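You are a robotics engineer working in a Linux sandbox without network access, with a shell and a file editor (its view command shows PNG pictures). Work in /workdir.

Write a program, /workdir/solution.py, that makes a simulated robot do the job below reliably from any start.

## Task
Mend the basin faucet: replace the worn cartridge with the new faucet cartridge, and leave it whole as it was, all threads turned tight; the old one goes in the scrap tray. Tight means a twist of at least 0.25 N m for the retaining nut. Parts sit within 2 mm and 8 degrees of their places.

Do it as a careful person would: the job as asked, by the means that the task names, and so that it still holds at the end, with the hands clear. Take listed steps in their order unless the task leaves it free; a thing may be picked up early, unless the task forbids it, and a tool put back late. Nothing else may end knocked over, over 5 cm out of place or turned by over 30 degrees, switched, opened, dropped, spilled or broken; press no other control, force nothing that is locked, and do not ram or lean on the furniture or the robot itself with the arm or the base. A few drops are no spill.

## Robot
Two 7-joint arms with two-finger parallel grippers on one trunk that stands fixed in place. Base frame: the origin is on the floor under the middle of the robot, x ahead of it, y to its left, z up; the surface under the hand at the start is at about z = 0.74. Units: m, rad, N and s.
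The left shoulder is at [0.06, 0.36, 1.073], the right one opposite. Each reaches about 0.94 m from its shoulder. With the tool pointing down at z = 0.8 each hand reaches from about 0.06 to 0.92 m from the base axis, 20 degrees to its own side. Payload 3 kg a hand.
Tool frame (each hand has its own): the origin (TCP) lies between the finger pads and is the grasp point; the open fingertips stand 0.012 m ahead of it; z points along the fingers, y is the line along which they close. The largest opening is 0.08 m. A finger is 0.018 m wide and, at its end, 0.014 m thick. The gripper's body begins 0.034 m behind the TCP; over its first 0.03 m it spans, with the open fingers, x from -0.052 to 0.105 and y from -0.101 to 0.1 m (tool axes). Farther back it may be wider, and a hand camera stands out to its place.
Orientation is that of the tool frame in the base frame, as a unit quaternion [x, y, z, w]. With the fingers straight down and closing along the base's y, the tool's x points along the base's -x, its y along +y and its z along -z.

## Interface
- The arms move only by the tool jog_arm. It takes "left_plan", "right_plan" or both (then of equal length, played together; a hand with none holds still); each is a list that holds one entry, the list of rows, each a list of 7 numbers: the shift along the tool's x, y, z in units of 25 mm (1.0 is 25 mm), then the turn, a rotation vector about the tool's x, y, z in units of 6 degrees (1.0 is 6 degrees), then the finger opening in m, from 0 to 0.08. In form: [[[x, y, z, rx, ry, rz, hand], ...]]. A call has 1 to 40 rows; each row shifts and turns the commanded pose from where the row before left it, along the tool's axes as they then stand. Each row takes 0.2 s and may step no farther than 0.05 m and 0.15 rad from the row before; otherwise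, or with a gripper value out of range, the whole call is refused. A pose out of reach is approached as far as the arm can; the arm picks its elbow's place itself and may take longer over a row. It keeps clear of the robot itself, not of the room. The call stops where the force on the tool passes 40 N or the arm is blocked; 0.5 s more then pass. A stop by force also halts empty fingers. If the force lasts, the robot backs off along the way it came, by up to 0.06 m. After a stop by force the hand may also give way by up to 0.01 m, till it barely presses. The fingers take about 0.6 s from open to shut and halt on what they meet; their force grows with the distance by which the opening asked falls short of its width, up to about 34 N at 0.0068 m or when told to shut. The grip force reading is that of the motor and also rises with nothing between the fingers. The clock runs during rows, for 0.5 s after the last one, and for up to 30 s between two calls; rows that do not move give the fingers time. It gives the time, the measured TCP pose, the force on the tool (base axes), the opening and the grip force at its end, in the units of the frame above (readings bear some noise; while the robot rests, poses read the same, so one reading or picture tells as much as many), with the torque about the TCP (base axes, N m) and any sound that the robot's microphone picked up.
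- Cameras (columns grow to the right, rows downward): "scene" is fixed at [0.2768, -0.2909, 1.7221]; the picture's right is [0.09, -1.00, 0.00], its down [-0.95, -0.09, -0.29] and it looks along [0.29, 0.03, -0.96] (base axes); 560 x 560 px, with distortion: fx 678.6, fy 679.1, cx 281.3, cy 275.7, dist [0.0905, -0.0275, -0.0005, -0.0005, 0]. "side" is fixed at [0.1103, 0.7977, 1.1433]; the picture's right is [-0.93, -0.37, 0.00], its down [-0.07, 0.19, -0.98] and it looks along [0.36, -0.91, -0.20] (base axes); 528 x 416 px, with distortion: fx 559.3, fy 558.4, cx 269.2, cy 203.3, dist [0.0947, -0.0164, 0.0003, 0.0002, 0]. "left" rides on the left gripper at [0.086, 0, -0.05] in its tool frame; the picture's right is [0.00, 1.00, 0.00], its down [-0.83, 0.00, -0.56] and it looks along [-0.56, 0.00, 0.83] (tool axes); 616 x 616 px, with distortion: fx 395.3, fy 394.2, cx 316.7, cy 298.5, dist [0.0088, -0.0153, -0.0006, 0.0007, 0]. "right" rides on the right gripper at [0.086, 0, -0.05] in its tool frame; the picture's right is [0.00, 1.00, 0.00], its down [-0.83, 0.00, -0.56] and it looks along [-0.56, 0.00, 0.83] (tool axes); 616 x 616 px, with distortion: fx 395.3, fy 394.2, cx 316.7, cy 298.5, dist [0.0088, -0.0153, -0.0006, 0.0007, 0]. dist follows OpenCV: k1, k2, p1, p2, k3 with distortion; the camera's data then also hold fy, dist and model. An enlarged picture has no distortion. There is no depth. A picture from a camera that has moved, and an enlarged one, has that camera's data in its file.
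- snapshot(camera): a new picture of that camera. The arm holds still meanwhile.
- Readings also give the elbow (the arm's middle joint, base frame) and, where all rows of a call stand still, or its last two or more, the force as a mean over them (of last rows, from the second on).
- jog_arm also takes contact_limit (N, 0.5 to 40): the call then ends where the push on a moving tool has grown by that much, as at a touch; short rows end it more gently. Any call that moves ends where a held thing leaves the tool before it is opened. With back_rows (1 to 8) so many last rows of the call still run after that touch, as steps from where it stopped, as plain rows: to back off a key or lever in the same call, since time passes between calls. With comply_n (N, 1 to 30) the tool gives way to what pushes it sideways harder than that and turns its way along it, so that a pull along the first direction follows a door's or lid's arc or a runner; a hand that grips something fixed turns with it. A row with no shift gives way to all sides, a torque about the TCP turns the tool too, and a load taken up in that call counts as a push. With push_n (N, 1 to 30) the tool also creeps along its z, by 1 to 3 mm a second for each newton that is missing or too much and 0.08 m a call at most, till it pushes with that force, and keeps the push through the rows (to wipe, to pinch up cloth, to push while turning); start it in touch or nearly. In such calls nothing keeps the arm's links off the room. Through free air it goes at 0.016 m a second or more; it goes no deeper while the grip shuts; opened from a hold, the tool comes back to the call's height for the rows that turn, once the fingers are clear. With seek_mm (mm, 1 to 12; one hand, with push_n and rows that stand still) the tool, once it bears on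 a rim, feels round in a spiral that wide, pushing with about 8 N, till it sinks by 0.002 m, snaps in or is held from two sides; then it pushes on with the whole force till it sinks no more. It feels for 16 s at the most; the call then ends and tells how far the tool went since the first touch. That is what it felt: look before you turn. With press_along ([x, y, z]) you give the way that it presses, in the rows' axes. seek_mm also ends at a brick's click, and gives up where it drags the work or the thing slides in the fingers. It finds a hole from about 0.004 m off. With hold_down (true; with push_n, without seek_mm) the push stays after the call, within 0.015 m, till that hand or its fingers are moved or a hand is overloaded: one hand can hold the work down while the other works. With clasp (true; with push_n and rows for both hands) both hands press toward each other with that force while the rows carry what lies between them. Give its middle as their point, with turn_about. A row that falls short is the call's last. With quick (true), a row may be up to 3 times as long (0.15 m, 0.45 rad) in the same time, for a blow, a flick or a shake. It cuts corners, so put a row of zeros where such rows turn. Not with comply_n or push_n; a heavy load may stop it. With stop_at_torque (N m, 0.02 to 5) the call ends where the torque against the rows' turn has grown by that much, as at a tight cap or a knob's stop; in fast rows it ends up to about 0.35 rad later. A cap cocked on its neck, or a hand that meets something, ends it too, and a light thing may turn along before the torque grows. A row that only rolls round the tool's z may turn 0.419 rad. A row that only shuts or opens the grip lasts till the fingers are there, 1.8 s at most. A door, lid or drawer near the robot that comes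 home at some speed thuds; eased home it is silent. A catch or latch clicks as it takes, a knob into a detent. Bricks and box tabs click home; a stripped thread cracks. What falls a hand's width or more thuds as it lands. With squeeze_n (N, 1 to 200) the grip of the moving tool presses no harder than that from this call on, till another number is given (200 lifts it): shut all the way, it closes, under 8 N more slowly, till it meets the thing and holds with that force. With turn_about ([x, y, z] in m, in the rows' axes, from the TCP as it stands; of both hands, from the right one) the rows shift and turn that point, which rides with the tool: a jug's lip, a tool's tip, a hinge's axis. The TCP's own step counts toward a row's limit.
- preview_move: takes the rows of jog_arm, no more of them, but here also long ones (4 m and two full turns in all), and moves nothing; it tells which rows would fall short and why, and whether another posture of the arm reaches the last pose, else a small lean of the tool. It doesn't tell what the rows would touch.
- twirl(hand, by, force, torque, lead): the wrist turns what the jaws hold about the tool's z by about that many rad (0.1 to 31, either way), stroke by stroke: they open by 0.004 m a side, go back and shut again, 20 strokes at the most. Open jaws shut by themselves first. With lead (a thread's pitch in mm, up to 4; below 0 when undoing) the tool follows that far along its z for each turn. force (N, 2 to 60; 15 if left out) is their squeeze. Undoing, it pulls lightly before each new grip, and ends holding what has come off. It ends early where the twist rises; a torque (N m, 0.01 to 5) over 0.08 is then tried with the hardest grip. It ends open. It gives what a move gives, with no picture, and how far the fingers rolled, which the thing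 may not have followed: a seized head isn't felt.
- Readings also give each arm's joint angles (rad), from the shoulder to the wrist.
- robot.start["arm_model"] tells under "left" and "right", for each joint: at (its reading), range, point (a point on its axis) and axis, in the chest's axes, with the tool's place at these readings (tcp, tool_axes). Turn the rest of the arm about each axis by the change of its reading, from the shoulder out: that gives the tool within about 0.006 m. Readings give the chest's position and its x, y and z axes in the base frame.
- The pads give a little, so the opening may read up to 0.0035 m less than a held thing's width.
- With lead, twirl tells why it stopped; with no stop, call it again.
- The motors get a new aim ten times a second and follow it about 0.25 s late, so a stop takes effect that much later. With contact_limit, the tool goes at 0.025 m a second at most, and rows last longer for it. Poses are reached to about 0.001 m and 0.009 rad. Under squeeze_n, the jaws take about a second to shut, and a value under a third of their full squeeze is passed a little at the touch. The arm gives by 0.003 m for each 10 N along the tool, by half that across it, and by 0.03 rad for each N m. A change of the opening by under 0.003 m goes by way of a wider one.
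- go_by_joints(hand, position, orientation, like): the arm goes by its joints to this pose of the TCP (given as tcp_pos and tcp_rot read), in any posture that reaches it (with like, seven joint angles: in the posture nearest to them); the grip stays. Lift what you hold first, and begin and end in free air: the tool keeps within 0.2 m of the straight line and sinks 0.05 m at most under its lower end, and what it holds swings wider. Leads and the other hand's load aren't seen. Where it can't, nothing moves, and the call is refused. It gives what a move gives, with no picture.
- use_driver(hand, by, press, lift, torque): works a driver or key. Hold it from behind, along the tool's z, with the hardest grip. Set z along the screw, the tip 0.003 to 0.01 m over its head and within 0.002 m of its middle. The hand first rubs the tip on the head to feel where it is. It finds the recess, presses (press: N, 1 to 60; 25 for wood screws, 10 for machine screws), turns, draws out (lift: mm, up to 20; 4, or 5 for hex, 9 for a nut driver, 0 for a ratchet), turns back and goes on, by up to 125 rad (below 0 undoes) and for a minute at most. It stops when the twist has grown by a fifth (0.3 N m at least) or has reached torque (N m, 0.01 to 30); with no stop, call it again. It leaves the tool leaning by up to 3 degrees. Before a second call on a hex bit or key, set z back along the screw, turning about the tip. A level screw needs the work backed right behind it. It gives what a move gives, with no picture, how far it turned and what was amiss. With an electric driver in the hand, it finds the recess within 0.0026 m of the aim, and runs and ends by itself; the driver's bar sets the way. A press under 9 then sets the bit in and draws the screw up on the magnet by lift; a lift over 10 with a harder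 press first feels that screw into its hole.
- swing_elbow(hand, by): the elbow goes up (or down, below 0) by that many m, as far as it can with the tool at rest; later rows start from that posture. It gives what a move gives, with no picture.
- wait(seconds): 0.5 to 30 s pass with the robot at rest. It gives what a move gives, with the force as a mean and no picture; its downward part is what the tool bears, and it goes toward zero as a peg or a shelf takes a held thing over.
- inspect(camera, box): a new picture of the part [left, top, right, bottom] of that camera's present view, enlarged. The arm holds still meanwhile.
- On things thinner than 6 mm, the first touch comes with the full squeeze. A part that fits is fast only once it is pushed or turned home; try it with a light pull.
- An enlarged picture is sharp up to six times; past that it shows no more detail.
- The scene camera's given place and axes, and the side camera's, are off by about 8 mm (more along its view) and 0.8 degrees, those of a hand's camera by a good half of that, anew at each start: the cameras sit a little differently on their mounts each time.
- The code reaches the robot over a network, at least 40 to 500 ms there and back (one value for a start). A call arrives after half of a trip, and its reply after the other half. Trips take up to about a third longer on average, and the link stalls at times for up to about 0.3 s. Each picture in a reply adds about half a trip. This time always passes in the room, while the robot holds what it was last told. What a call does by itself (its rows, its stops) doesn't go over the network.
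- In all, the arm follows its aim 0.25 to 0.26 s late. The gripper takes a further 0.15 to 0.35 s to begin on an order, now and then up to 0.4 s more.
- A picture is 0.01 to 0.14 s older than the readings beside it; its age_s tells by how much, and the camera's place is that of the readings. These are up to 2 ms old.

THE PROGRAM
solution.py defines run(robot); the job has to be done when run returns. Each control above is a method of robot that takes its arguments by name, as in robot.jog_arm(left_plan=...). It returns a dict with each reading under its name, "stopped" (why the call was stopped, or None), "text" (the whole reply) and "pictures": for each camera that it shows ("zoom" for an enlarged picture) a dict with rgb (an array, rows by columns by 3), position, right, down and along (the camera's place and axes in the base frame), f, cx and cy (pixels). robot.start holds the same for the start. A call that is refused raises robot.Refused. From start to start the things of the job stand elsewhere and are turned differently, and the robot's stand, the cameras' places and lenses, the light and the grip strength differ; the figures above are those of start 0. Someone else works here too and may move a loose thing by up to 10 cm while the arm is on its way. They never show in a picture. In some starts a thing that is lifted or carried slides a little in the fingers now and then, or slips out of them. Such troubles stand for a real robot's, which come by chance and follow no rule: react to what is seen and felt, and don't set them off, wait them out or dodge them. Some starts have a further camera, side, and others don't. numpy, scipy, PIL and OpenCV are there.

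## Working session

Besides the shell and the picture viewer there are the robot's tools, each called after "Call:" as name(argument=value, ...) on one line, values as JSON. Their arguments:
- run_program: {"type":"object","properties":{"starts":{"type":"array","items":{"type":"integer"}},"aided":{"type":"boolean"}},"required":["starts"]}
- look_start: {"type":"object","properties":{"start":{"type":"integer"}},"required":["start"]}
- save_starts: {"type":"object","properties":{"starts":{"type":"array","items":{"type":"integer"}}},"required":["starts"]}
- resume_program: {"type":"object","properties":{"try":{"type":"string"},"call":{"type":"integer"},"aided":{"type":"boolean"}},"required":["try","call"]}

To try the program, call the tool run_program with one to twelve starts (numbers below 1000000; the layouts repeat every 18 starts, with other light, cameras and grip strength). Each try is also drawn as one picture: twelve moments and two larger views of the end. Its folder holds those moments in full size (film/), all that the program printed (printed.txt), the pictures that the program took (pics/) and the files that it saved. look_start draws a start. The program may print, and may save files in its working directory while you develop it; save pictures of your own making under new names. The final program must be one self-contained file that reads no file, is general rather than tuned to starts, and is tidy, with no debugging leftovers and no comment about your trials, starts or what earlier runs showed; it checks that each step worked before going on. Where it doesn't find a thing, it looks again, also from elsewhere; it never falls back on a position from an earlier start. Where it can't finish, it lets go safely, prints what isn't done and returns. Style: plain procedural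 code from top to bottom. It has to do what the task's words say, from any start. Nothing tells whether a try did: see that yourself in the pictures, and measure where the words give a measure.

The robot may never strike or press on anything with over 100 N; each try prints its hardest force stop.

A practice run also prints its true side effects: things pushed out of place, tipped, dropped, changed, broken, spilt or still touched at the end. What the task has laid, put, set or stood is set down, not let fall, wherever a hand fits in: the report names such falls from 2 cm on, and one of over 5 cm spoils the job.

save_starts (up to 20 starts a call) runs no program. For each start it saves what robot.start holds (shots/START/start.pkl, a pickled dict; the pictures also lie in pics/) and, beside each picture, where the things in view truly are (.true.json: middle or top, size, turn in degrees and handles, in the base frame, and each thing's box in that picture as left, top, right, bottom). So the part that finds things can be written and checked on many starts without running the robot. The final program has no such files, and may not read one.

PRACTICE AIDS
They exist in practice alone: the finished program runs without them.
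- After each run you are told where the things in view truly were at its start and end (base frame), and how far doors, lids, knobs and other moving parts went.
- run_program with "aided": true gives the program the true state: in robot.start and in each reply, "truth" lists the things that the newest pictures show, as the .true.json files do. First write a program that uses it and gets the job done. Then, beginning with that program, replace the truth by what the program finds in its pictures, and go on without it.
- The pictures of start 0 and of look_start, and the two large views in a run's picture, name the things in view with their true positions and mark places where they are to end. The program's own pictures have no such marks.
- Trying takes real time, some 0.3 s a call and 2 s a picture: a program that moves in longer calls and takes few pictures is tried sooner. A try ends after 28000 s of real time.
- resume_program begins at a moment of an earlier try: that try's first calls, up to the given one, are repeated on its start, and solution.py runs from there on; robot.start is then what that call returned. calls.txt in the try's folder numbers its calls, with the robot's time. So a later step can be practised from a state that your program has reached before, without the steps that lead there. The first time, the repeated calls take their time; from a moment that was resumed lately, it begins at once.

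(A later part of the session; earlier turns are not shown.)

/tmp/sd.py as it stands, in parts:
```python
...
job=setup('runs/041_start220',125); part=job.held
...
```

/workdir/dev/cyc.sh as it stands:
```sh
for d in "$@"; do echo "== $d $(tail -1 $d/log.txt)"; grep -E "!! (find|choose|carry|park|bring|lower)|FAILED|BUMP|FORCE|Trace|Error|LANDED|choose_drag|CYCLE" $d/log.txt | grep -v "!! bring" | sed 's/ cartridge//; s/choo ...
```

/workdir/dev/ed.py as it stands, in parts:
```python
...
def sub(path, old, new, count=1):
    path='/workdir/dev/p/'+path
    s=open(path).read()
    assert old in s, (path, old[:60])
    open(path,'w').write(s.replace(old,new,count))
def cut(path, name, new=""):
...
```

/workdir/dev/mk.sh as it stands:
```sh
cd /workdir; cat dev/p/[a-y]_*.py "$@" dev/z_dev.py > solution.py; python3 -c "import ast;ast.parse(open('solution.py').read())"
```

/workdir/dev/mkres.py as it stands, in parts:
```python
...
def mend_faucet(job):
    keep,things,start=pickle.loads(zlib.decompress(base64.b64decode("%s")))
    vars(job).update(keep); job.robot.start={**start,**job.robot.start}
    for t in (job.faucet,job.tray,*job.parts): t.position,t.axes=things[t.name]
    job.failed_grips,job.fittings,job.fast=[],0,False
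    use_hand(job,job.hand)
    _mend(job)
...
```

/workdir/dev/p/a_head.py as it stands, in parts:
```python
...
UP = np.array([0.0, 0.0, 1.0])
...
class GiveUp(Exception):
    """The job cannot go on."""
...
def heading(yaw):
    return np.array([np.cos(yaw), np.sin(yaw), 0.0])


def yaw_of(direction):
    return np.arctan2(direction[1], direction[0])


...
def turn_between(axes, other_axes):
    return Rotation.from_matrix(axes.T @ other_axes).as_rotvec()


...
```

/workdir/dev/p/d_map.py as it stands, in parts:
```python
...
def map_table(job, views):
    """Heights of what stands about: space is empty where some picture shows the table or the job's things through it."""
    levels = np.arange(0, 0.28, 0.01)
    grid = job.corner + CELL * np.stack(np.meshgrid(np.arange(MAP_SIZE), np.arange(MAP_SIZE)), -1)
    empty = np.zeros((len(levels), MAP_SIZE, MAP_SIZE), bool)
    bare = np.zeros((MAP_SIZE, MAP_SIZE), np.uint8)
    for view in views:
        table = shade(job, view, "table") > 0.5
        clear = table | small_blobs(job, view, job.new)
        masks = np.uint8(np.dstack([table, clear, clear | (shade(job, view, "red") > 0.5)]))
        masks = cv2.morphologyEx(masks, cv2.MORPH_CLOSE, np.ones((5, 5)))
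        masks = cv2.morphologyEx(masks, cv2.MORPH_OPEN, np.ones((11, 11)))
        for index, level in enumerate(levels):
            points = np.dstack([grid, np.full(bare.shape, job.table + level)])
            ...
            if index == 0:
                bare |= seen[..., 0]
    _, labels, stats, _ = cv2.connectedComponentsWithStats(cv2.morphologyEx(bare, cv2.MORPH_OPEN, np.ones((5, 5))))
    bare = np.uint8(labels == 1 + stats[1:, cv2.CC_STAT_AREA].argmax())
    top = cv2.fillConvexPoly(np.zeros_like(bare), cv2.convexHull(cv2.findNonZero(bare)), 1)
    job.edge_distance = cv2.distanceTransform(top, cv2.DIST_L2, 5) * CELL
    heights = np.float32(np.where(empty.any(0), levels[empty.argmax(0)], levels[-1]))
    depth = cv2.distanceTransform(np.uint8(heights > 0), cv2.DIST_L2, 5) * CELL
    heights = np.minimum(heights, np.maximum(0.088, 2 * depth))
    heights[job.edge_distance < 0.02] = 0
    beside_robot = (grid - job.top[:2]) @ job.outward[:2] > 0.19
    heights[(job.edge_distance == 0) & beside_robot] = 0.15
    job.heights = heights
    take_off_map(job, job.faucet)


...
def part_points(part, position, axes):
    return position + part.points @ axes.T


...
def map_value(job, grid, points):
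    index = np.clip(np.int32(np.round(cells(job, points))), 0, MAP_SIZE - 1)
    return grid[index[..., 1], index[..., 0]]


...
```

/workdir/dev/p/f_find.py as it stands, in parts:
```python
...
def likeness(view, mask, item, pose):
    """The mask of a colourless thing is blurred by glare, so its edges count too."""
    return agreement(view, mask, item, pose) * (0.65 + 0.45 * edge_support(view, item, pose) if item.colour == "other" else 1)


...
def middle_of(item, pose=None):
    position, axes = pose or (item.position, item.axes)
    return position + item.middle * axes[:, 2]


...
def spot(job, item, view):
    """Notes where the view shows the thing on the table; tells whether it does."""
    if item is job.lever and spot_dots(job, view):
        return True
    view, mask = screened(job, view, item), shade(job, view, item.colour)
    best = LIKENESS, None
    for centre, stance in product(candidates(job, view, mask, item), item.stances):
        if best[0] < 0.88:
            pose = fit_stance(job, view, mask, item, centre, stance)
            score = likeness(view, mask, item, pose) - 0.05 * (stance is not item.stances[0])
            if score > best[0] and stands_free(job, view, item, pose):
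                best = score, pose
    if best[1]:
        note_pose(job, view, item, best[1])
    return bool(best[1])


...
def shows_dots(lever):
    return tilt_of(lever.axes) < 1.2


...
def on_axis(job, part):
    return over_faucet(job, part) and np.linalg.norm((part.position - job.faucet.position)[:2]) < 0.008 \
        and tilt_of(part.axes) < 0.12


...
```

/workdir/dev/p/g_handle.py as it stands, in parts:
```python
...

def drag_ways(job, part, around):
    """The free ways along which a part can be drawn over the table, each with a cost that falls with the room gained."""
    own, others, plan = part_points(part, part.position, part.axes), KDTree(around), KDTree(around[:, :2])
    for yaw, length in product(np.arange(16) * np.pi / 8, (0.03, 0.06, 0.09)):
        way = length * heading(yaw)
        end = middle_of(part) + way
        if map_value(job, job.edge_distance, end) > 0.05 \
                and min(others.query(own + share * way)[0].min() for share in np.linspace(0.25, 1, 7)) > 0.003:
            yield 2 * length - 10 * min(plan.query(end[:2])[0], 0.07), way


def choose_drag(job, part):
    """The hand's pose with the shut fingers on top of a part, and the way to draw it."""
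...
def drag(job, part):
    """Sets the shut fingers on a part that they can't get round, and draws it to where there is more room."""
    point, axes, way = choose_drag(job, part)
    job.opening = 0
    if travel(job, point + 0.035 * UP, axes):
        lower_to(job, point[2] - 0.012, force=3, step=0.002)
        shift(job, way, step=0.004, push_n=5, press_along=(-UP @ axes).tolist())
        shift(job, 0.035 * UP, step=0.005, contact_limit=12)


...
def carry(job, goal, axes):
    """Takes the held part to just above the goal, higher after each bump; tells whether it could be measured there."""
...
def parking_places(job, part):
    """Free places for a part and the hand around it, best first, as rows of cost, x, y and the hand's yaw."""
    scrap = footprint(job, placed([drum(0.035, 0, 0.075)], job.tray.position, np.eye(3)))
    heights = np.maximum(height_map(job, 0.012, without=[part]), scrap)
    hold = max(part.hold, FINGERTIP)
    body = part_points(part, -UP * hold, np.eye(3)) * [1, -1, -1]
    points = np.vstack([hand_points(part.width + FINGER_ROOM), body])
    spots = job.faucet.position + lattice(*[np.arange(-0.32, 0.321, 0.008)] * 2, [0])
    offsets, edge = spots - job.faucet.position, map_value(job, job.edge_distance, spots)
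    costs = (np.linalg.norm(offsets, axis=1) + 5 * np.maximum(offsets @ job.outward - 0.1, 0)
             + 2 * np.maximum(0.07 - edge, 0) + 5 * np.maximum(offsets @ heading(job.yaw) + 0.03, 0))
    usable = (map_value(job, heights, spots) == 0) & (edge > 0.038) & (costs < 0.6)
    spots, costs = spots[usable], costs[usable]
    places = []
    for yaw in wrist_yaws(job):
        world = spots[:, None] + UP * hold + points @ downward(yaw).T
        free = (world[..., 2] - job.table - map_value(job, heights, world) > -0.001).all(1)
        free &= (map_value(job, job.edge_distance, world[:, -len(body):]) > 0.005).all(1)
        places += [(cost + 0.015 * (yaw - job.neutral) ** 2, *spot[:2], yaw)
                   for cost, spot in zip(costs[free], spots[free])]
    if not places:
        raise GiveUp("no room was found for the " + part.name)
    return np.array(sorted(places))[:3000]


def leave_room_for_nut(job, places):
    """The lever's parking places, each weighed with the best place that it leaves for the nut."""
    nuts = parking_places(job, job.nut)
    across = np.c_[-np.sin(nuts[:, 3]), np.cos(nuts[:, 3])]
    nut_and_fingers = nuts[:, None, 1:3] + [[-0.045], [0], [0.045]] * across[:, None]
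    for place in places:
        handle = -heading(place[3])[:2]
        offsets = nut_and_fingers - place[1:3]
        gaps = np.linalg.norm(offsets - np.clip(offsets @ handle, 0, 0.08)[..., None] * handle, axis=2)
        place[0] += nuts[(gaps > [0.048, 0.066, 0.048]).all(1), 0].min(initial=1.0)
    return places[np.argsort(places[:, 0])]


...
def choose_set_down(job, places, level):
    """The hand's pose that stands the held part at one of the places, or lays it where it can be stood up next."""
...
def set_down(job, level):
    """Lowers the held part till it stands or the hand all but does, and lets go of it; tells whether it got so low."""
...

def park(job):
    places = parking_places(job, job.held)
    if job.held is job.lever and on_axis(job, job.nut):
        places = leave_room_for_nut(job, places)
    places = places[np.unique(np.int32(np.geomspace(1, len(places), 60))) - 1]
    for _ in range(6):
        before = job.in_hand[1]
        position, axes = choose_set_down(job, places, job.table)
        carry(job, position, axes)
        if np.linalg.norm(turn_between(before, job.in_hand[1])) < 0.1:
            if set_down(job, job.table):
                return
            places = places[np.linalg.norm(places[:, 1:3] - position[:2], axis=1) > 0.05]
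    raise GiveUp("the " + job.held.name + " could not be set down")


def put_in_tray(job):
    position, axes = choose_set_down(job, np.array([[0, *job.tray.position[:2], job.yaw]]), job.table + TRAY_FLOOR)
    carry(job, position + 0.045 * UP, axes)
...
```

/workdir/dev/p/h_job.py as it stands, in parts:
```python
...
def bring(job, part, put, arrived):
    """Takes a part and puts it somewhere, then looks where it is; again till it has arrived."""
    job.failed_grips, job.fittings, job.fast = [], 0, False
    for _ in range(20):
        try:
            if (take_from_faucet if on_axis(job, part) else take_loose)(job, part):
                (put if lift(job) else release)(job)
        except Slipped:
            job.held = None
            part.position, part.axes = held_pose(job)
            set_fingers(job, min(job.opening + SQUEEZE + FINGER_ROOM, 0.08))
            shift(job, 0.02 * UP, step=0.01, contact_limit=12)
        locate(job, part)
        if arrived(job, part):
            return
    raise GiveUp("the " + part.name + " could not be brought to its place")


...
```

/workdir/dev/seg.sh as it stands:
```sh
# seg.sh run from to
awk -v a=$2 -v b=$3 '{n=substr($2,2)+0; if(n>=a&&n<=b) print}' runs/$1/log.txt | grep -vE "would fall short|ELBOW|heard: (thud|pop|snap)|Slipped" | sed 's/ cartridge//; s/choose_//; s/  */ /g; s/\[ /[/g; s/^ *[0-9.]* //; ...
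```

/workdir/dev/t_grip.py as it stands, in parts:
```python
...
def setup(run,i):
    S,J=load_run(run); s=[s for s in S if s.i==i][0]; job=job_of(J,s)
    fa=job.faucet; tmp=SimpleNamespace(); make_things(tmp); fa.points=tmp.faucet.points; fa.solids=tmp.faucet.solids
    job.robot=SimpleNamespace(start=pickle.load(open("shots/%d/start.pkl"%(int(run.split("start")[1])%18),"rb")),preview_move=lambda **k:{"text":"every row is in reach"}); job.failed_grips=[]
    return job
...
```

```bash
cd /workdir && python - <<'E'
exec(open('dev/ed.py').read())
sub('g_handle.py','''        places += [(part.position + axis * length / 2, 0.002, length, yaw_of(axis) + np.pi / 2 + both_ways)] \\
            * (part is not job.lever)
''','''        over_bore = 0.02 * UP * (part is job.nut)
        places += [(part.position + axis * length / 2 + over_bore, 0.002, length, yaw_of(axis) + np.pi / 2 + both_ways)] \\
            * (part is not job.lever)
''')
cut('g_handle.py','drag_ways','''
def tried_before(job, places):
    """A cost for places that the present part was already meant to go to."""
    return sum(0.3 * (np.linalg.norm(places - place, axis=-1) < 0.05) for place in job.tried_places)


def drag_ways(job, part, around):
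    """Ways along which a part may be drawn, each with a cost that grows with contacts and falls with the room gained."""
    own, others, plan = part_points(part, part.position, part.axes), KDTree(around), KDTree(around[:, :2])
    for yaw, length in product(np.arange(16) * np.pi / 8, (0.03, 0.06, 0.09)):
        way = length * heading(yaw)
        end = (middle_of(part) + way)[:2]
        contacts = sum((others.query(own + share * way)[0] < 0.003).mean() for share in np.linspace(0.25, 1, 7))
        if map_value(job, job.edge_distance, end) > 0.05:
            yield 2 * length + 3 * contacts - 10 * min(plan.query(end)[0], 0.07) + tried_before(job, end), way
''')
sub('g_handle.py','''    point, axes, way = choose_drag(job, part)
''','''    point, axes, way = choose_drag(job, part)
    job.tried_places.append((middle_of(part) + way)[:2])
''')
sub('g_handle.py','''    return np.array(sorted(places))[:3000]
''','''    return np.array(sorted(places))
''')
sub('g_handle.py','''    nuts = parking_places(job, job.nut)
''','''    places, nuts = places[:3000], parking_places(job, job.nut)[:3000]
''')
cut('g_handle.py','park','''
def park(job):
    places = parking_places(job, job.held)
    if job.held is job.lever and on_axis(job, job.nut) and shows_dots(job.lever):
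        places = leave_room_for_nut(job, places)
    places = places[np.unique(np.round(places[:, 1:3] / 0.02), axis=0, return_index=True)[1]]
    places[:, 0] += tried_before(job, places[:, 1:3])
    for _ in range(6):
        before = job.in_hand[1]
        position, axes = choose_set_down(job, places, job.table)
        carry(job, position, axes)
        if np.linalg.norm(turn_between(before, job.in_hand[1])) < 0.1:
            if set_down(job, job.table):
                job.tried_places.append(position[:2])
                return
            places = places[np.linalg.norm(places[:, 1:3] - position[:2], axis=1) > 0.05]
    raise GiveUp("the " + job.held.name + " could not be set down")
''')
sub('h_job.py','job.failed_grips, job.fittings, job.fast = [], 0, False','job.failed_grips, job.tried_places, job.fittings, job.fast = [], [], 0, False')
sub('f_find.py','''            score = likeness(view, mask, item, pose) - 0.05 * (stance is not item.stances[0])
''','''            as_before = item.position is not None and np.linalg.norm((middle_of(item, pose) - middle_of(item))[:2]) < 0.02
            score = likeness(view, mask, item, pose) - 0.05 * (stance is not item.stances[0]) + 0.12 * as_before
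''')
sub('f_find.py','if best[0] < 0.88:','if best[0] < 1:')
sub('d_map.py','''    heights = np.minimum(heights, np.maximum(0.088, 2 * depth))
''','''    broad = cv2.dilate(np.uint8(depth > 0.06), np.ones((31, 31))) > 0
    heights = np.minimum(heights, np.where(broad, 0.015 + 1.5 * depth, 0.088))
''')
sub('d_map.py','''    """Heights of what stands about: space is empty where some picture shows the table or the job's things through it."""
''','''    """Heights of what stands about: space is empty where some picture shows the table or the job's things through it.

    Of the rest, narrow things are taken to be low and broad ones, such as a leaflet, to lean back.
    """
''')
s=open('dev/mkres.py').read().replace("job.failed_grips,job.fittings,job.fast=[],0,False","job.failed_grips,job.tried_places,job.fittings,job.fast=[],[],0,False"); open('dev/mkres.py','w').write(s)
s=open('dev/t_grip.py').read().replace("job.failed_grips=[]","job.failed_grips=[]; job.tried_places=[]"); open('dev/t_grip.py','w').write(s)
E
sh dev/seg.sh 041_start219 43 180 | grep -v check_place; sh dev/seg.sh 041_start219 360 418 | grep -v check_place;  sh dev/seg.sh 041_start220 536 600 | grep -v check_place
```

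```text
#43 LANDED [106. -61. 1.] yaw 89 tilt 94
#62 find lever at [72.7 -28.3 21. ] y57 t90 ERR [21.7 -30.9 19.7] y-8.4 T91
#62 grip NONE
#63 drag at [0.074 -0.04 0.05 ] yaw 101 pitch -20 way [0.063 -0.064 0. ]
#67 take_loose FAILED
#75 find lever at [111.7 15.5 25.7] y-36 t176 ERR [50.3 -37.4 29.4] y-178.9 T175
#76 grip yaw -36 pitch 23 way 1 cost 4.06
#88 set_down [0.157 -0.142 0.015] yaw -85 pitch 23
#89 measure_held False lever at [151.1 -72.8 43.5] y-85 t176 inhand [-68.2 0.1 17.1]
#102 find lever at [151.5 -71.7 25.7] y-86 t176 ERR [5.9 -61.7 29.4] y179.4 T175
#104 grip yaw 4 pitch 34 way 0 cost 2.48
#113 set_down [0.173 -0.109 0.021] yaw 25 pitch -57
#114 measure_held False lever at [175.5 -107.4 77.4] y-66 t88 inhand [1.8 -0.3 2.3]
#121 find lever at [181.6 -112.4 21. ] y21 t90 ERR [8.5 -48.6 19.7] y-36.5 T95
#124 grip yaw 21 pitch 29 way 0 cost 1.25
#132 set_down [0.154 -0.08 0.015] yaw 55 pitch -46
#133 measure_held False lever at [157.9 -75.5 29. ] y-28 t16 inhand [0.2 0. 9.2]
#150 find lever at [160.3 -83.8 7.4] y-10 t25 ERR [3.8 0.7 13.1] y0.2 T25
#151 grip yaw 12 pitch 23 way 0 cost 0.19
#161 set_down [0.101 -0.137 0.012] yaw 15 pitch 0
#164 measure_held True lever at [102.9 -136.5 23.2] y-9 t3 ERR [1.8 1.2 -0.1] y0.4 T2 inhand [1.6 0.4 6.8]
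#177 find lever at [101.1 -134.2 -0.4] y-13 t0 ERR [1. 0.1 -0.7] y0.1 T0
#178 grip yaw -13 pitch 0 way 0 cost 0.09
#178 bring DONE lever
#178 CYCLE OK lever 394 s
#360 LANDED [79. 142. -0.] yaw 103 tilt 180
#369 find nut at [77.6 142.1 24. ] y176 t180 ERR [1.5 -0.1 24. ] y73.1 T180
#370 grip yaw -14 pitch 34 way 0 cost 2.40
#378 set_down [0.176 -0.136 0.025] yaw 95 pitch -57
#381 measure_held True nut at [177.7 -140.2 41.1] y94 t88 ERR [-1.4 11.6 9.1] y176.5 T88 inhand [-4.2 0.2 -1.9]
#388 find nut at [183.9 -140.1 27. ] y-85 t90 ERR [-0.7 12.4 12. ] y0.4 T90
#390 grip yaw 95 pitch 29 way 0 cost 1.19
#399 set_down [0.159 -0.201 0.02 ] yaw 95 pitch -57
#400 glide BUMP : the force on the tool changed by as much as was asked; the commanded pose now 
#402 measure_held False nut at [158.3 -202.1 47.2] y-86 t4 ERR [0.5 0.6 -0.8] y-80.5 T4 inhand [-9.3 -0.4 4.5]
#404 measure_held False nut at [158.5 -202.1 44.2] y-85 t3 ERR [0.4 0.6 -0.8] y-81.0 T3 inhand [-9.3 -0.4 4.5]
#406 set_down FAILED
#407 set_down [0.176 -0.129 0.02 ] yaw 85 pitch -57
#409 measure_held False nut at [175.2 -128.7 46.8] y-95 t4 ERR [0.2 1.1 -0.2] y-81.0 T4 inhand [-9.3 -0.4 4.5]
#416 find nut at [176.3 -127.2 0. ] y-104 t0 ERR [0. 0.6 0. ] y-90.4 T0
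#417 grip yaw 7 pitch 0 way 0 cost 0.04
#417 bring DONE nut
#417 CYCLE OK nut 125 s
#536 DROP new from [46. 57. 57.]
#547 find new at [71.7 65.7 17.5] y179 t90
#547 grip NONE
#548 drag at [0.095 0.065 0.047] yaw 69 pitch 0 way [-0. 0.06 0. ]
#552 take_loose FAILED
#558 find new at [71.3 88.5 17.5] y179 t90
#561 grip yaw 89 pitch 0 way 0 cost 2.38
#569 set_down [0.17 -0.089 0.019] yaw 97 pitch -29
#572 measure_held True new at [137.2 -91.5 34.8] y7 t90 inhand [-0.2 -32.8 3.3]
#579 find new at [136.6 -87.9 17.5] y-173 t90
#580 grip yaw 7 pitch 34 way 0 cost 1.15
#588 set_down [0.12 -0.048 0.028] yaw 107 pitch -40
#590 measure_held True new at [122.2 -54.1 21.9] y-73 t16 inhand [-20. 0.7 13.7]
#597 find new at [122.9 -51.5 0. ] y-20 t0
#599 grip yaw 70 pitch 0 way 0 cost 0.09
#599 bring DONE new
#599 CYCLE OK new 211 s
```

```bash
cd /workdir && sh dev/mk.sh dev/x_torture.py; python -c "import ast;ast.parse(open('solution.py').read())"
```

```text
(no output)
```

Call:
run_program(starts=[219,220,221,222,223,224], aided=true)

```text
start 219: the program ran to its end; ended at 574 s after 211 calls; force stops 0; side effects: none; picture: runs/042_start219/film.png
truly, at the start (base frame, m): faucet cartridge middle [0.535, -0.375, 0.773], turned -171.0 degrees; retaining nut middle [0.64, -0.32, 0.839], turned -90.0 degrees; faucet lever middle [0.609, -0.32, 0.88], turned -90.0 degrees; worn cartridge middle [0.638, -0.32, 0.843], turned -90.0 degrees; scrap tray top [0.643, -0.144, 0.744], turned 81.0 degrees; number zero tile middle [0.525, 0.017, 0.789], turned -90.0 degrees; number three tile middle [0.525, 0.058, 0.789], turned -90.0 degrees; number nine tile middle [0.525, 0.099, 0.789], turned -90.0 degrees; number one tile middle [0.525, 0.14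, 0.789], turned -90.0 degrees; number six tile middle [0.525, 0.181, 0.789], turned -90.0 degrees; tile holder middle [0.525, 0.14, 0.754], turned -90.0 degrees; number zero tile middle [0.525, 0.222, 0.789], turned -90.0 degrees; scrap tray middle [0.643, -0.144, 0.757], turned 81.0 degrees; measuring jug middle [0.22, -0.773, 1.02], turned 180.0 degrees; oak number board middle [0.65, 0.14, 0.757], turned -90.0 degrees
truly, at the end (base frame, m): faucet cartridge middle [0.632, -0.383, 0.779], turned -150.0 degrees; retaining nut middle [0.465, -0.143, 0.752], turned -121.0 degrees; faucet lever middle [0.468, -0.417, 0.752], turned 30.0 degrees; worn cartridge middle [0.638, -0.32, 0.843], turned -90.0 degrees; scrap tray top [0.643, -0.144, 0.744], turned 81.0 degrees; scrap tray middle [0.643, -0.144, 0.757], turned 81.0 degrees; leaflet middle [0.857, -0.235, 0.873], turned -89.0 degrees; number one tile middle [0.525, 0.14, 0.789], turned -90.0 degrees; number nine tile middle [0.525, 0.099, 0.789], turned -90.0 degrees; number six tile middle [0.525, 0.181, 0.789], turned -90.0 degrees; number three tile middle [0.525, 0.058, 0.789], turned -90.0 degrees; number zero tile middle [0.525, 0.222, 0.789], turned -90.0 degrees; number zero tile middle [0.525, 0.017, 0.789], turned -90.0 degrees; number eight tile middle [0.525, 0.263, 0.789], turned -90.0 degrees
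CRASH

start 220: the program ran to its end; ended at 922 s after 334 calls; force stops 0; side effects: none; picture: runs/042_start220/film.png
truly, at the start (base frame, m): faucet cartridge middle [0.463, -0.22, 0.773], turned 121.0 degrees; retaining nut middle [0.64, -0.32, 0.839], turned -90.0 degrees; faucet lever middle [0.609, -0.32, 0.88], turned -90.0 degrees; worn cartridge middle [0.638, -0.32, 0.843], turned -90.0 degrees; scrap tray top [0.591, -0.144, 0.744], turned -75.0 degrees; number zero tile middle [0.525, 0.017, 0.789], turned -90.0 degrees; number three tile middle [0.525, 0.058, 0.789], turned -90.0 degrees; number nine tile middle [0.525, 0.099, 0.789], turned -90.0 degrees; number one tile middle [0.525, 0.14, 0.789], turned -90.0 degrees; number six tile middle [0.525, 0.181, 0.789], turned -90.0 degrees; oak number board middle [0.65, 0.14, 0.757], turned -90.0 degrees; tile holder middle [0.525, 0.14, 0.754], turned -90.0 degrees; number zero tile middle [0.525, 0.222, 0.789], turned -90.0 degrees; measuring jug middle [0.22, -0.773, 1.02], turned 180.0 degrees; scrap tray middle [0.591, -0.144, 0.757], turned -75.0 degrees; number eight tile middle [0.525, 0.263, 0.789], turned -90.0 degrees
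truly, at the end (base frame, m): faucet cartridge middle [0.574, -0.416, 0.773], turned -83.0 degrees; retaining nut middle [0.651, -0.891, 0.752], turned -26.0 degrees; faucet lever middle [0.479, -0.489, 0.756], turned -30.0 degrees; worn cartridge middle [0.639, -0.32, 0.843], turned -90.0 degrees; scrap tray top [0.591, -0.144, 0.744], turned -75.0 degrees; number six tile middle [0.525, 0.181, 0.789], turned -90.0 degrees; number zero tile middle [0.525, 0.222, 0.789], turned -90.0 degrees; number one tile middle [0.525, 0.14, 0.789], turned -90.0 degrees; number eight tile middle [0.525, 0.263, 0.789], turned -90.0 degrees; number nine tile middle [0.525, 0.099, 0.789], turned -90.0 degrees; number three tile middle [0.525, 0.058, 0.789], turned -90.0 degrees; number zero tile middle [0.525, 0.017, 0.789], turned -90.0 degrees; tile holder middle [0.525, 0.14, 0.754], turned -90.0 degrees; measuring jug middle [0.22, -0.773, 1.02], turned 180.0 degrees

start 221: the program ran to its end; ended at 1370 s after 538 calls; force stops 0; side effects: none; picture: runs/042_start221/film.png
truly, at the start (base frame, m): faucet cartridge middle [0.426, -0.095, 0.773], turned -133.0 degrees; retaining nut middle [0.59, -0.32, 0.839], turned -90.0 degrees; faucet lever middle [0.559, -0.32, 0.88], turned -90.0 degrees; worn cartridge middle [0.588, -0.32, 0.843], turned -90.0 degrees; scrap tray top [0.58, -0.132, 0.744], turned 124.0 degrees; number zero tile middle [0.475, 0.017, 0.789], turned -90.0 degrees; number three tile middle [0.475, 0.058, 0.789], turned -90.0 degrees; number nine tile middle [0.475, 0.099, 0.789], turned -90.0 degrees; number one tile middle [0.475, 0.14, 0.789], turned -90.0 degrees; number six tile middle [0.475, 0.181, 0.789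], turned -90.0 degrees; measuring jug middle [0.17, -0.773, 1.02], turned 180.0 degrees; tile holder middle [0.475, 0.14, 0.754], turned -90.0 degrees; scrap tray middle [0.58, -0.132, 0.757], turned 124.0 degrees; number zero tile middle [0.475, 0.222, 0.789], turned -90.0 degrees; oak number board middle [0.6, 0.14, 0.757], turned -90.0 degrees; number eight tile middle [0.475, 0.263, 0.789], turned -90.0 degrees
truly, at the end (base frame, m): faucet cartridge middle [0.487, -0.272, 0.773], turned 39.0 degrees; retaining nut middle [0.403, -0.067, 0.752], turned 108.0 degrees; faucet lever middle [0.505, -0.437, 0.756], turned -23.0 degrees; worn cartridge middle [0.588, -0.32, 0.843], turned -89.0 degrees; scrap tray top [0.583, -0.13, 0.744], turned 124.0 degrees; number nine tile middle [0.475, 0.099, 0.789], turned -90.0 degrees; number one tile middle [0.475, 0.14, 0.789], turned -90.0 degrees; number three tile middle [0.475, 0.058, 0.789], turned -90.0 degrees; number six tile middle [0.475, 0.181, 0.789], turned -90.0 degrees; number zero tile middle [0.475, 0.017, 0.789], turned -90.0 degrees; number zero tile middle [0.475, 0.222, 0.789], turned -90.0 degrees; number eight tile middle [0.475, 0.263, 0.789], turned -90.0 degrees; tile holder middle [0.475, 0.14, 0.754], turned -90.0 degrees

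start 222: the program ran to its end; ended at 1117 s after 500 calls; force stops 0; side effects: tap nut on the floor; picture: runs/042_start222/film.png
truly, at the start (base frame, m): faucet cartridge middle [0.405, -0.22, 0.773], turned 171.0 degrees; retaining nut middle [0.54, -0.32, 0.839], turned -90.0 degrees; faucet lever middle [0.509, -0.32, 0.88], turned -90.0 degrees; worn cartridge middle [0.538, -0.32, 0.843], turned -90.0 degrees; scrap tray top [0.575, -0.13, 0.744], turned -87.0 degrees; number zero tile middle [0.425, 0.017, 0.789], turned -90.0 degrees; number three tile middle [0.425, 0.058, 0.789], turned -90.0 degrees; number nine tile middle [0.425, 0.099, 0.789], turned -90.0 degrees; number one tile middle [0.425, 0.14, 0.789], turned -90.0 degrees; number six tile middle [0.425, 0.181, 0.789], turned -90.0 degrees; tile holder middle [0.425, 0.14, 0.754], turned -90.0 degrees; number zero tile middle [0.425, 0.222, 0.789], turned -90.0 degrees
truly, at the end (base frame, m): faucet cartridge middle [0.4, -0.16, 0.773], turned -112.0 degrees; retaining nut middle [-0.176, 4.728, 0.027], turned 96.0 degrees; faucet lever middle [0.462, -0.434, 0.756], turned -13.0 degrees; worn cartridge middle [0.538, -0.321, 0.843], turned -90.0 degrees; scrap tray top [0.577, -0.13, 0.744], turned -86.0 degrees; number nine tile middle [0.425, 0.099, 0.789], turned -90.0 degrees; number three tile middle [0.425, 0.058, 0.789], turned -90.0 degrees; number one tile middle [0.425, 0.14, 0.789], turned -90.0 degrees; number zero tile middle [0.425, 0.017, 0.789], turned -90.0 degrees; number six tile middle [0.425, 0.181, 0.789], turned -90.0 degrees; number zero tile middle [0.425, 0.222, 0.789], turned -90.0 degrees; number eight tile middle [0.425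, 0.263, 0.789], turned -90.0 degrees; tile holder middle [0.425, 0.14, 0.754], turned -90.0 degrees

start 223: the program ran to its end; ended at 1248 s after 1503 calls; force stops 0; side effects: tap nut on the floor; picture: runs/042_start223/film.png
truly, at the start (base frame, m): faucet cartridge middle [0.72, -0.043, 0.773], turned 144.0 degrees; retaining nut middle [0.74, -0.32, 0.839], turned -90.0 degrees; faucet lever middle [0.709, -0.32, 0.88], turned -90.0 degrees; worn cartridge middle [0.738, -0.32, 0.843], turned -90.0 degrees; scrap tray top [0.607, -0.226, 0.744], turned 84.0 degrees; number zero tile middle [0.625, 0.017, 0.789], turned -90.0 degrees; number three tile middle [0.625, 0.058, 0.789], turned -90.0 degrees; number nine tile middle [0.625, 0.099, 0.789], turned -90.0 degrees; number one tile middle [0.625, 0.14, 0.789], turned -90.0 degrees; number six tile middle [0.625, 0.181, 0.789], turned -90.0 degrees; tile holder middle [0.625, 0.14, 0.754], turned -90.0 degrees; number zero tile middle [0.625, 0.222, 0.789], turned -90.0 degrees; scrap tray middle [0.607, -0.226, 0.757], turned 84.0 degrees; number eight tile middle [0.625, 0.263, 0.789], turned -90.0 degrees
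truly, at the end (base frame, m): faucet cartridge middle [0.729, -0.132, 0.773], turned -42.0 degrees; retaining nut middle [0.518, -0.477, 0.012], turned 65.0 degrees; faucet lever middle [0.614, -0.443, 0.756], turned -114.0 degrees; worn cartridge middle [0.738, -0.32, 0.843], turned -90.0 degrees; scrap tray top [0.604, -0.223, 0.744], turned 84.0 degrees; number zero tile middle [0.625, 0.017, 0.789], turned -90.0 degrees; number three tile middle [0.625, 0.058, 0.789], turned -90.0 degrees; scrap tray middle [0.604, -0.223, 0.757], turned 84.0 degrees; number nine tile middle [0.625, 0.099, 0.789], turned -90.0 degrees; number one tile middle [0.625, 0.14, 0.789], turned -90.0 degrees; oak number board middle [0.75, 0.14, 0.757], turned -90.0 degrees; leaflet middle [0.944, -0.338, 0.873], turned -81.0 degrees; tile holder middle [0.625, 0.14, 0.754], turned -90.0 degrees; number six tile middle [0.625, 0.181, 0.789], turned -90.0 degrees; number zero tile middle [0.625, 0.222, 0.789], turned -90.0 degrees; number eight tile middle [0.625, 0.263, 0.789], turned -90.0 degrees

start 224: the program ran to its end; ended at 910 s after 359 calls; force stops 0; side effects: none; picture: runs/042_start224/film.png
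truly, at the start (base frame, m): faucet cartridge middle [0.426, -0.355, 0.773], turned 138.0 degrees; retaining nut middle [0.59, -0.32, 0.839], turned -90.0 degrees; faucet lever middle [0.559, -0.32, 0.88], turned -90.0 degrees; worn cartridge middle [0.588, -0.32, 0.843], turned -90.0 degrees; scrap tray top [0.625, -0.13, 0.744], turned -87.0 degrees; number zero tile middle [0.475, 0.017, 0.789], turned -90.0 degrees; number three tile middle [0.475, 0.058, 0.789], turned -90.0 degrees; number nine tile middle [0.475, 0.099, 0.789], turned -90.0 degrees; number one tile middle [0.475, 0.14, 0.789], turned -90.0 degrees; measuring jug middle [0.17, -0.773, 1.02], turned 180.0 degrees; number six tile middle [0.475, 0.181, 0.789], turned -90.0 degrees; tile holder middle [0.475, 0.14, 0.754], turned -90.0 degrees; number zero tile middle [0.475, 0.222, 0.789], turned -90.0 degrees; scrap tray middle [0.625, -0.13, 0.757], turned -87.0 degrees; oak number board middle [0.6, 0.14, 0.757], turned -90.0 degrees; number eight tile middle [0.475, 0.263, 0.789], turned -90.0 degrees
truly, at the end (base frame, m): faucet cartridge middle [0.485, -0.264, 0.773], turned 64.0 degrees; retaining nut middle [0.201, -0.647, 0.536], turned -66.0 degrees; faucet lever middle [0.483, -0.176, 0.756], turned 172.0 degrees; worn cartridge middle [0.589, -0.32, 0.843], turned -91.0 degrees; scrap tray top [0.625, -0.13, 0.744], turned -87.0 degrees; scrap tray middle [0.625, -0.13, 0.757], turned -87.0 degrees; leaflet middle [0.818, -0.351, 0.873], turned -94.0 degrees; number nine tile middle [0.475, 0.099, 0.789], turned -90.0 degrees; number one tile middle [0.475, 0.14, 0.789], turned -90.0 degrees; number zero tile middle [0.475, 0.017, 0.789], turned -90.0 degrees; number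 three tile middle [0.475, 0.058, 0.789], turned -90.0 degrees; number six tile middle [0.475, 0.181, 0.789], turned -90.0 degrees; number zero tile middle [0.475, 0.222, 0.789], turned -90.0 degrees; number eight tile middle [0.475, 0.263, 0.789], turned -90.0 degrees; tile holder middle [0.475, 0.14, 0.754], turned -90.0 degrees
```

```bash
cd /workdir; sh dev/cyc.sh runs/042_*
```

```text
== runs/042_start219  573.6 #211 END
#43 LANDED [151. 67. 55.] yaw -178 tilt 172
#72 !! find GiveUp('the lever was not found')
#72 CYCLE LOST lever the lever was not found
#118 LANDED [69. 82. -0.] yaw -144 tilt 180
#128 drag at [0.069 0.086 0.036] yaw 67 pitch 0 way [0. 0.06 0. ]
#132 take_loose FAILED
#181 CYCLE OK nut 179 s
#193 take_loose FAILED
#209 LANDED [3. 59. 107.] yaw -57 tilt 90
#211 !! find Slipped()
#211 Traceback (most recent call last):
== runs/042_start220  922.1 #334 END
#40 LANDED [80. -43. 0.] yaw -17 tilt 0
#84 CYCLE OK lever 116 s
#126 LANDED [-11. 571. 0.] yaw 61 tilt 180
#141 !! find GiveUp('the nut was not found')
#141 CYCLE LOST nut the nut was not found
#157 LANDED [94. 27. 0.] yaw -97 tilt 0
#191 CYCLE OK new 126 s
#216 LANDED [167. 253. -4.] yaw 147 tilt 175
#221 measure_lever FAILED
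#284 CYCLE OK lever 217 s
#301 LANDED [62. -37. 0.] yaw 2 tilt 0
#332 CYCLE OK new 80 s
== runs/042_start221 1370.0 #538 END
#41 LANDED [72. -4. 0.] yaw 41 tilt 0
#86 CYCLE OK lever 130 s
#129 LANDED [60. 43. 11.] yaw 7 tilt 28
#137 drag at [0.058 0.056 0.032] yaw -86 pitch -20 way [0.034 0.083 0. ]
#141 take_loose FAILED
#146 drag at [0.067 0.058 0.032] yaw -86 pitch -20 way [0.021 0.021 0. ]
#150 take_loose FAILED
#155 drag at [0.069 0.057 0.036] yaw -104 pitch 0 way [0.034 0.083 0. ]
#160 take_loose FAILED
#193 CYCLE OK nut 300 s
#209 LANDED [85. -30. -17.] yaw 7 tilt 90
#220 drag at [0.075 -0.045 0.043] yaw 103 pitch -20 way [0.03 0. 0. ]
#224 take_loose FAILED
#241 take_loose FAILED
#262 set_down FAILED
#264 glide BUMP the force on the tool changed by as much as was asked; the commanded pose now l
#297 CYCLE OK new 250 s
#324 LANDED [93. 40. 0.] yaw -5 tilt 0
#370 CYCLE OK lever 82 s
#416 LANDED [97. -69. 15.] yaw -37 tilt 90
#464 CYCLE OK nut 91 s
#481 LANDED [152. 37. -17.] yaw -72 tilt 90
#536 CYCLE OK new 117 s
== runs/042_start222 1117.1 #500 END
#41 LANDED [74. -45. 0.] yaw -11 tilt 0
#56 drag at [0.127 -0.057 0.04 ] yaw 86 pitch 0 way [0.028 -0.011 0. ]
#60 take_loose FAILED
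#77 drag at [0.103 -0.061 0.044] yaw 103 pitch 0 way [0.055 0.023 0. ]
#81 take_loose FAILED
#128 CYCLE OK lever 199 s
#171 LANDED [109. 59. 0.] yaw -156 tilt 0
#209 CYCLE OK nut 104 s
#226 LANDED [19. -58. 20.] yaw -49 tilt 0
#236 CYCLE OK new 12 s
#264 LANDED [31. -96. 9.] yaw -61 tilt 13
#372 CYCLE OK lever 219 s
#388 LANDED [408. -637. -719.] yaw 153 tilt 117
#403 !! find GiveUp('the nut was not found')
#403 CYCLE LOST nut the nut was not found
#421 LANDED [50. -195. -17.] yaw -78 tilt 90
#454 drag at [0.082 -0.049 0.043] yaw 86 pitch -20 way [0.064 -0.064 0. ]
#458 take_loose FAILED
#464 drag at [0.093 -0.054 0.043] yaw 103 pitch -20 way [0.083 0.035 0. ]
#468 take_loose FAILED
#498 CYCLE OK new 238 s
== runs/042_start223 1248.4 #1503 END
#44 LANDED [104. 51. 0.] yaw 33 tilt 0
#90 CYCLE OK lever 78 s
#132 LANDED [85. 47. 0.] yaw -12 tilt 0
#140 drag at [0.078 0.056 0.032] yaw -88 pitch -20 way [0.083 0.034 0. ]
#144 take_loose FAILED
#151 CYCLE OK nut 64 s
#167 LANDED [59. -79. -17.] yaw -92 tilt 90
#177 drag at [0.058 -0.062 0.047] yaw 84 pitch 0 way [-0.035 -0.083 0. ]
#181 take_loose FAILED
#229 CYCLE OK new 159 s
#258 LANDED [152. -124. 4.] yaw 67 tilt 0
#277 drag at [0.167 -0.072 0.044] yaw -19 pitch 0 way [-0.028 0.012 0. ]
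#281 take_loose FAILED
#333 CYCLE OK lever 147 s
#350 LANDED [-89. 318. 0.] yaw -7 tilt 180
#404 glide BUMP : the arm was blocked (forearm on something outside); the commanded pose is now 
#408 glide BUMP the arm was blocked; the commanded pose is now the measured one
#412 glide BUMP the arm was blocked (forearm on something outside); the commanded pose is now t
#416 glide BUMP the arm was blocked (forearm on something outside); the commanded pose is now t
#418 CYCLE LOST nut the nut kept bumping into something
#423 glide BUMP the arm was blocked (forearm on something outside); the commanded pose is now t
#427 glide BUMP the arm was blocked; the commanded pose is now the measured one
#432 glide BUMP the arm was blocked; the commanded pose is now the measured one
#436 glide BUMP the arm was blocked; the commanded pose is now the measured one
#479 drag at [0.151 -0.315 0.041] yaw 32 pitch 29 way [-0.034 0.083 0. ]
#481 glide BUMP the arm was blocked (forearm on something outside); the commanded pose is now t
#485 glide BUMP the arm was blocked; the commanded pose is now the measured one
#487 take_loose FAILED
#489 glide BUMP the arm was blocked; the commanded pose is now the measured one
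#493 glide BUMP the arm was blocked (forearm on something outside); the commanded pose is now t
#498 glide BUMP the arm was blocked; the commanded pose is now the measured one
#502 glide BUMP the arm was blocked (forearm on something outside); the commanded pose is now t
#507 glide BUMP the arm was blocked (forearm on something outside); the commanded pose is now t
#511 glide BUMP the arm was blocked (forearm on something outside); the commanded pose is now t
#1442 drag at [0.034 -0.29 0.072] yaw -88 pitch 29 way [0. 0.03 0. ]
#1448 take_loose FAILED
#1465 LANDED [91. 72. -16.] yaw 83 tilt 90
#1501 CYCLE OK new 68 s
== runs/042_start224  910.3 #359 END
#41 LANDED [173. 111. 0.] yaw -62 tilt 0
#63 CYCLE OK lever 42 s
#107 LANDED [430. 319. -198.] yaw 6 tilt 125
#125 !! find GiveUp('the nut was not found')
#125 CYCLE LOST nut the nut was not found
#142 LANDED [98. 68. -14.] yaw -65 tilt 90
#152 drag at [0.103 0.053 0.047] yaw 68 pitch 0 way [-0.034 0.083 0. ]
#156 take_loose FAILED
#191 take_loose FAILED
#216 CYCLE OK new 261 s
#244 LANDED [69. 43. 0.] yaw 11 tilt 0
#288 CYCLE OK lever 101 s
#305 LANDED [81. -84. 2.] yaw -65 tilt 40
#320 take_loose FAILED
#329 take_loose FAILED
#356 CYCLE OK new 146 s
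#359 glide BUMP : the arm was blocked (forearm on something outside); the commanded pose is now 
```

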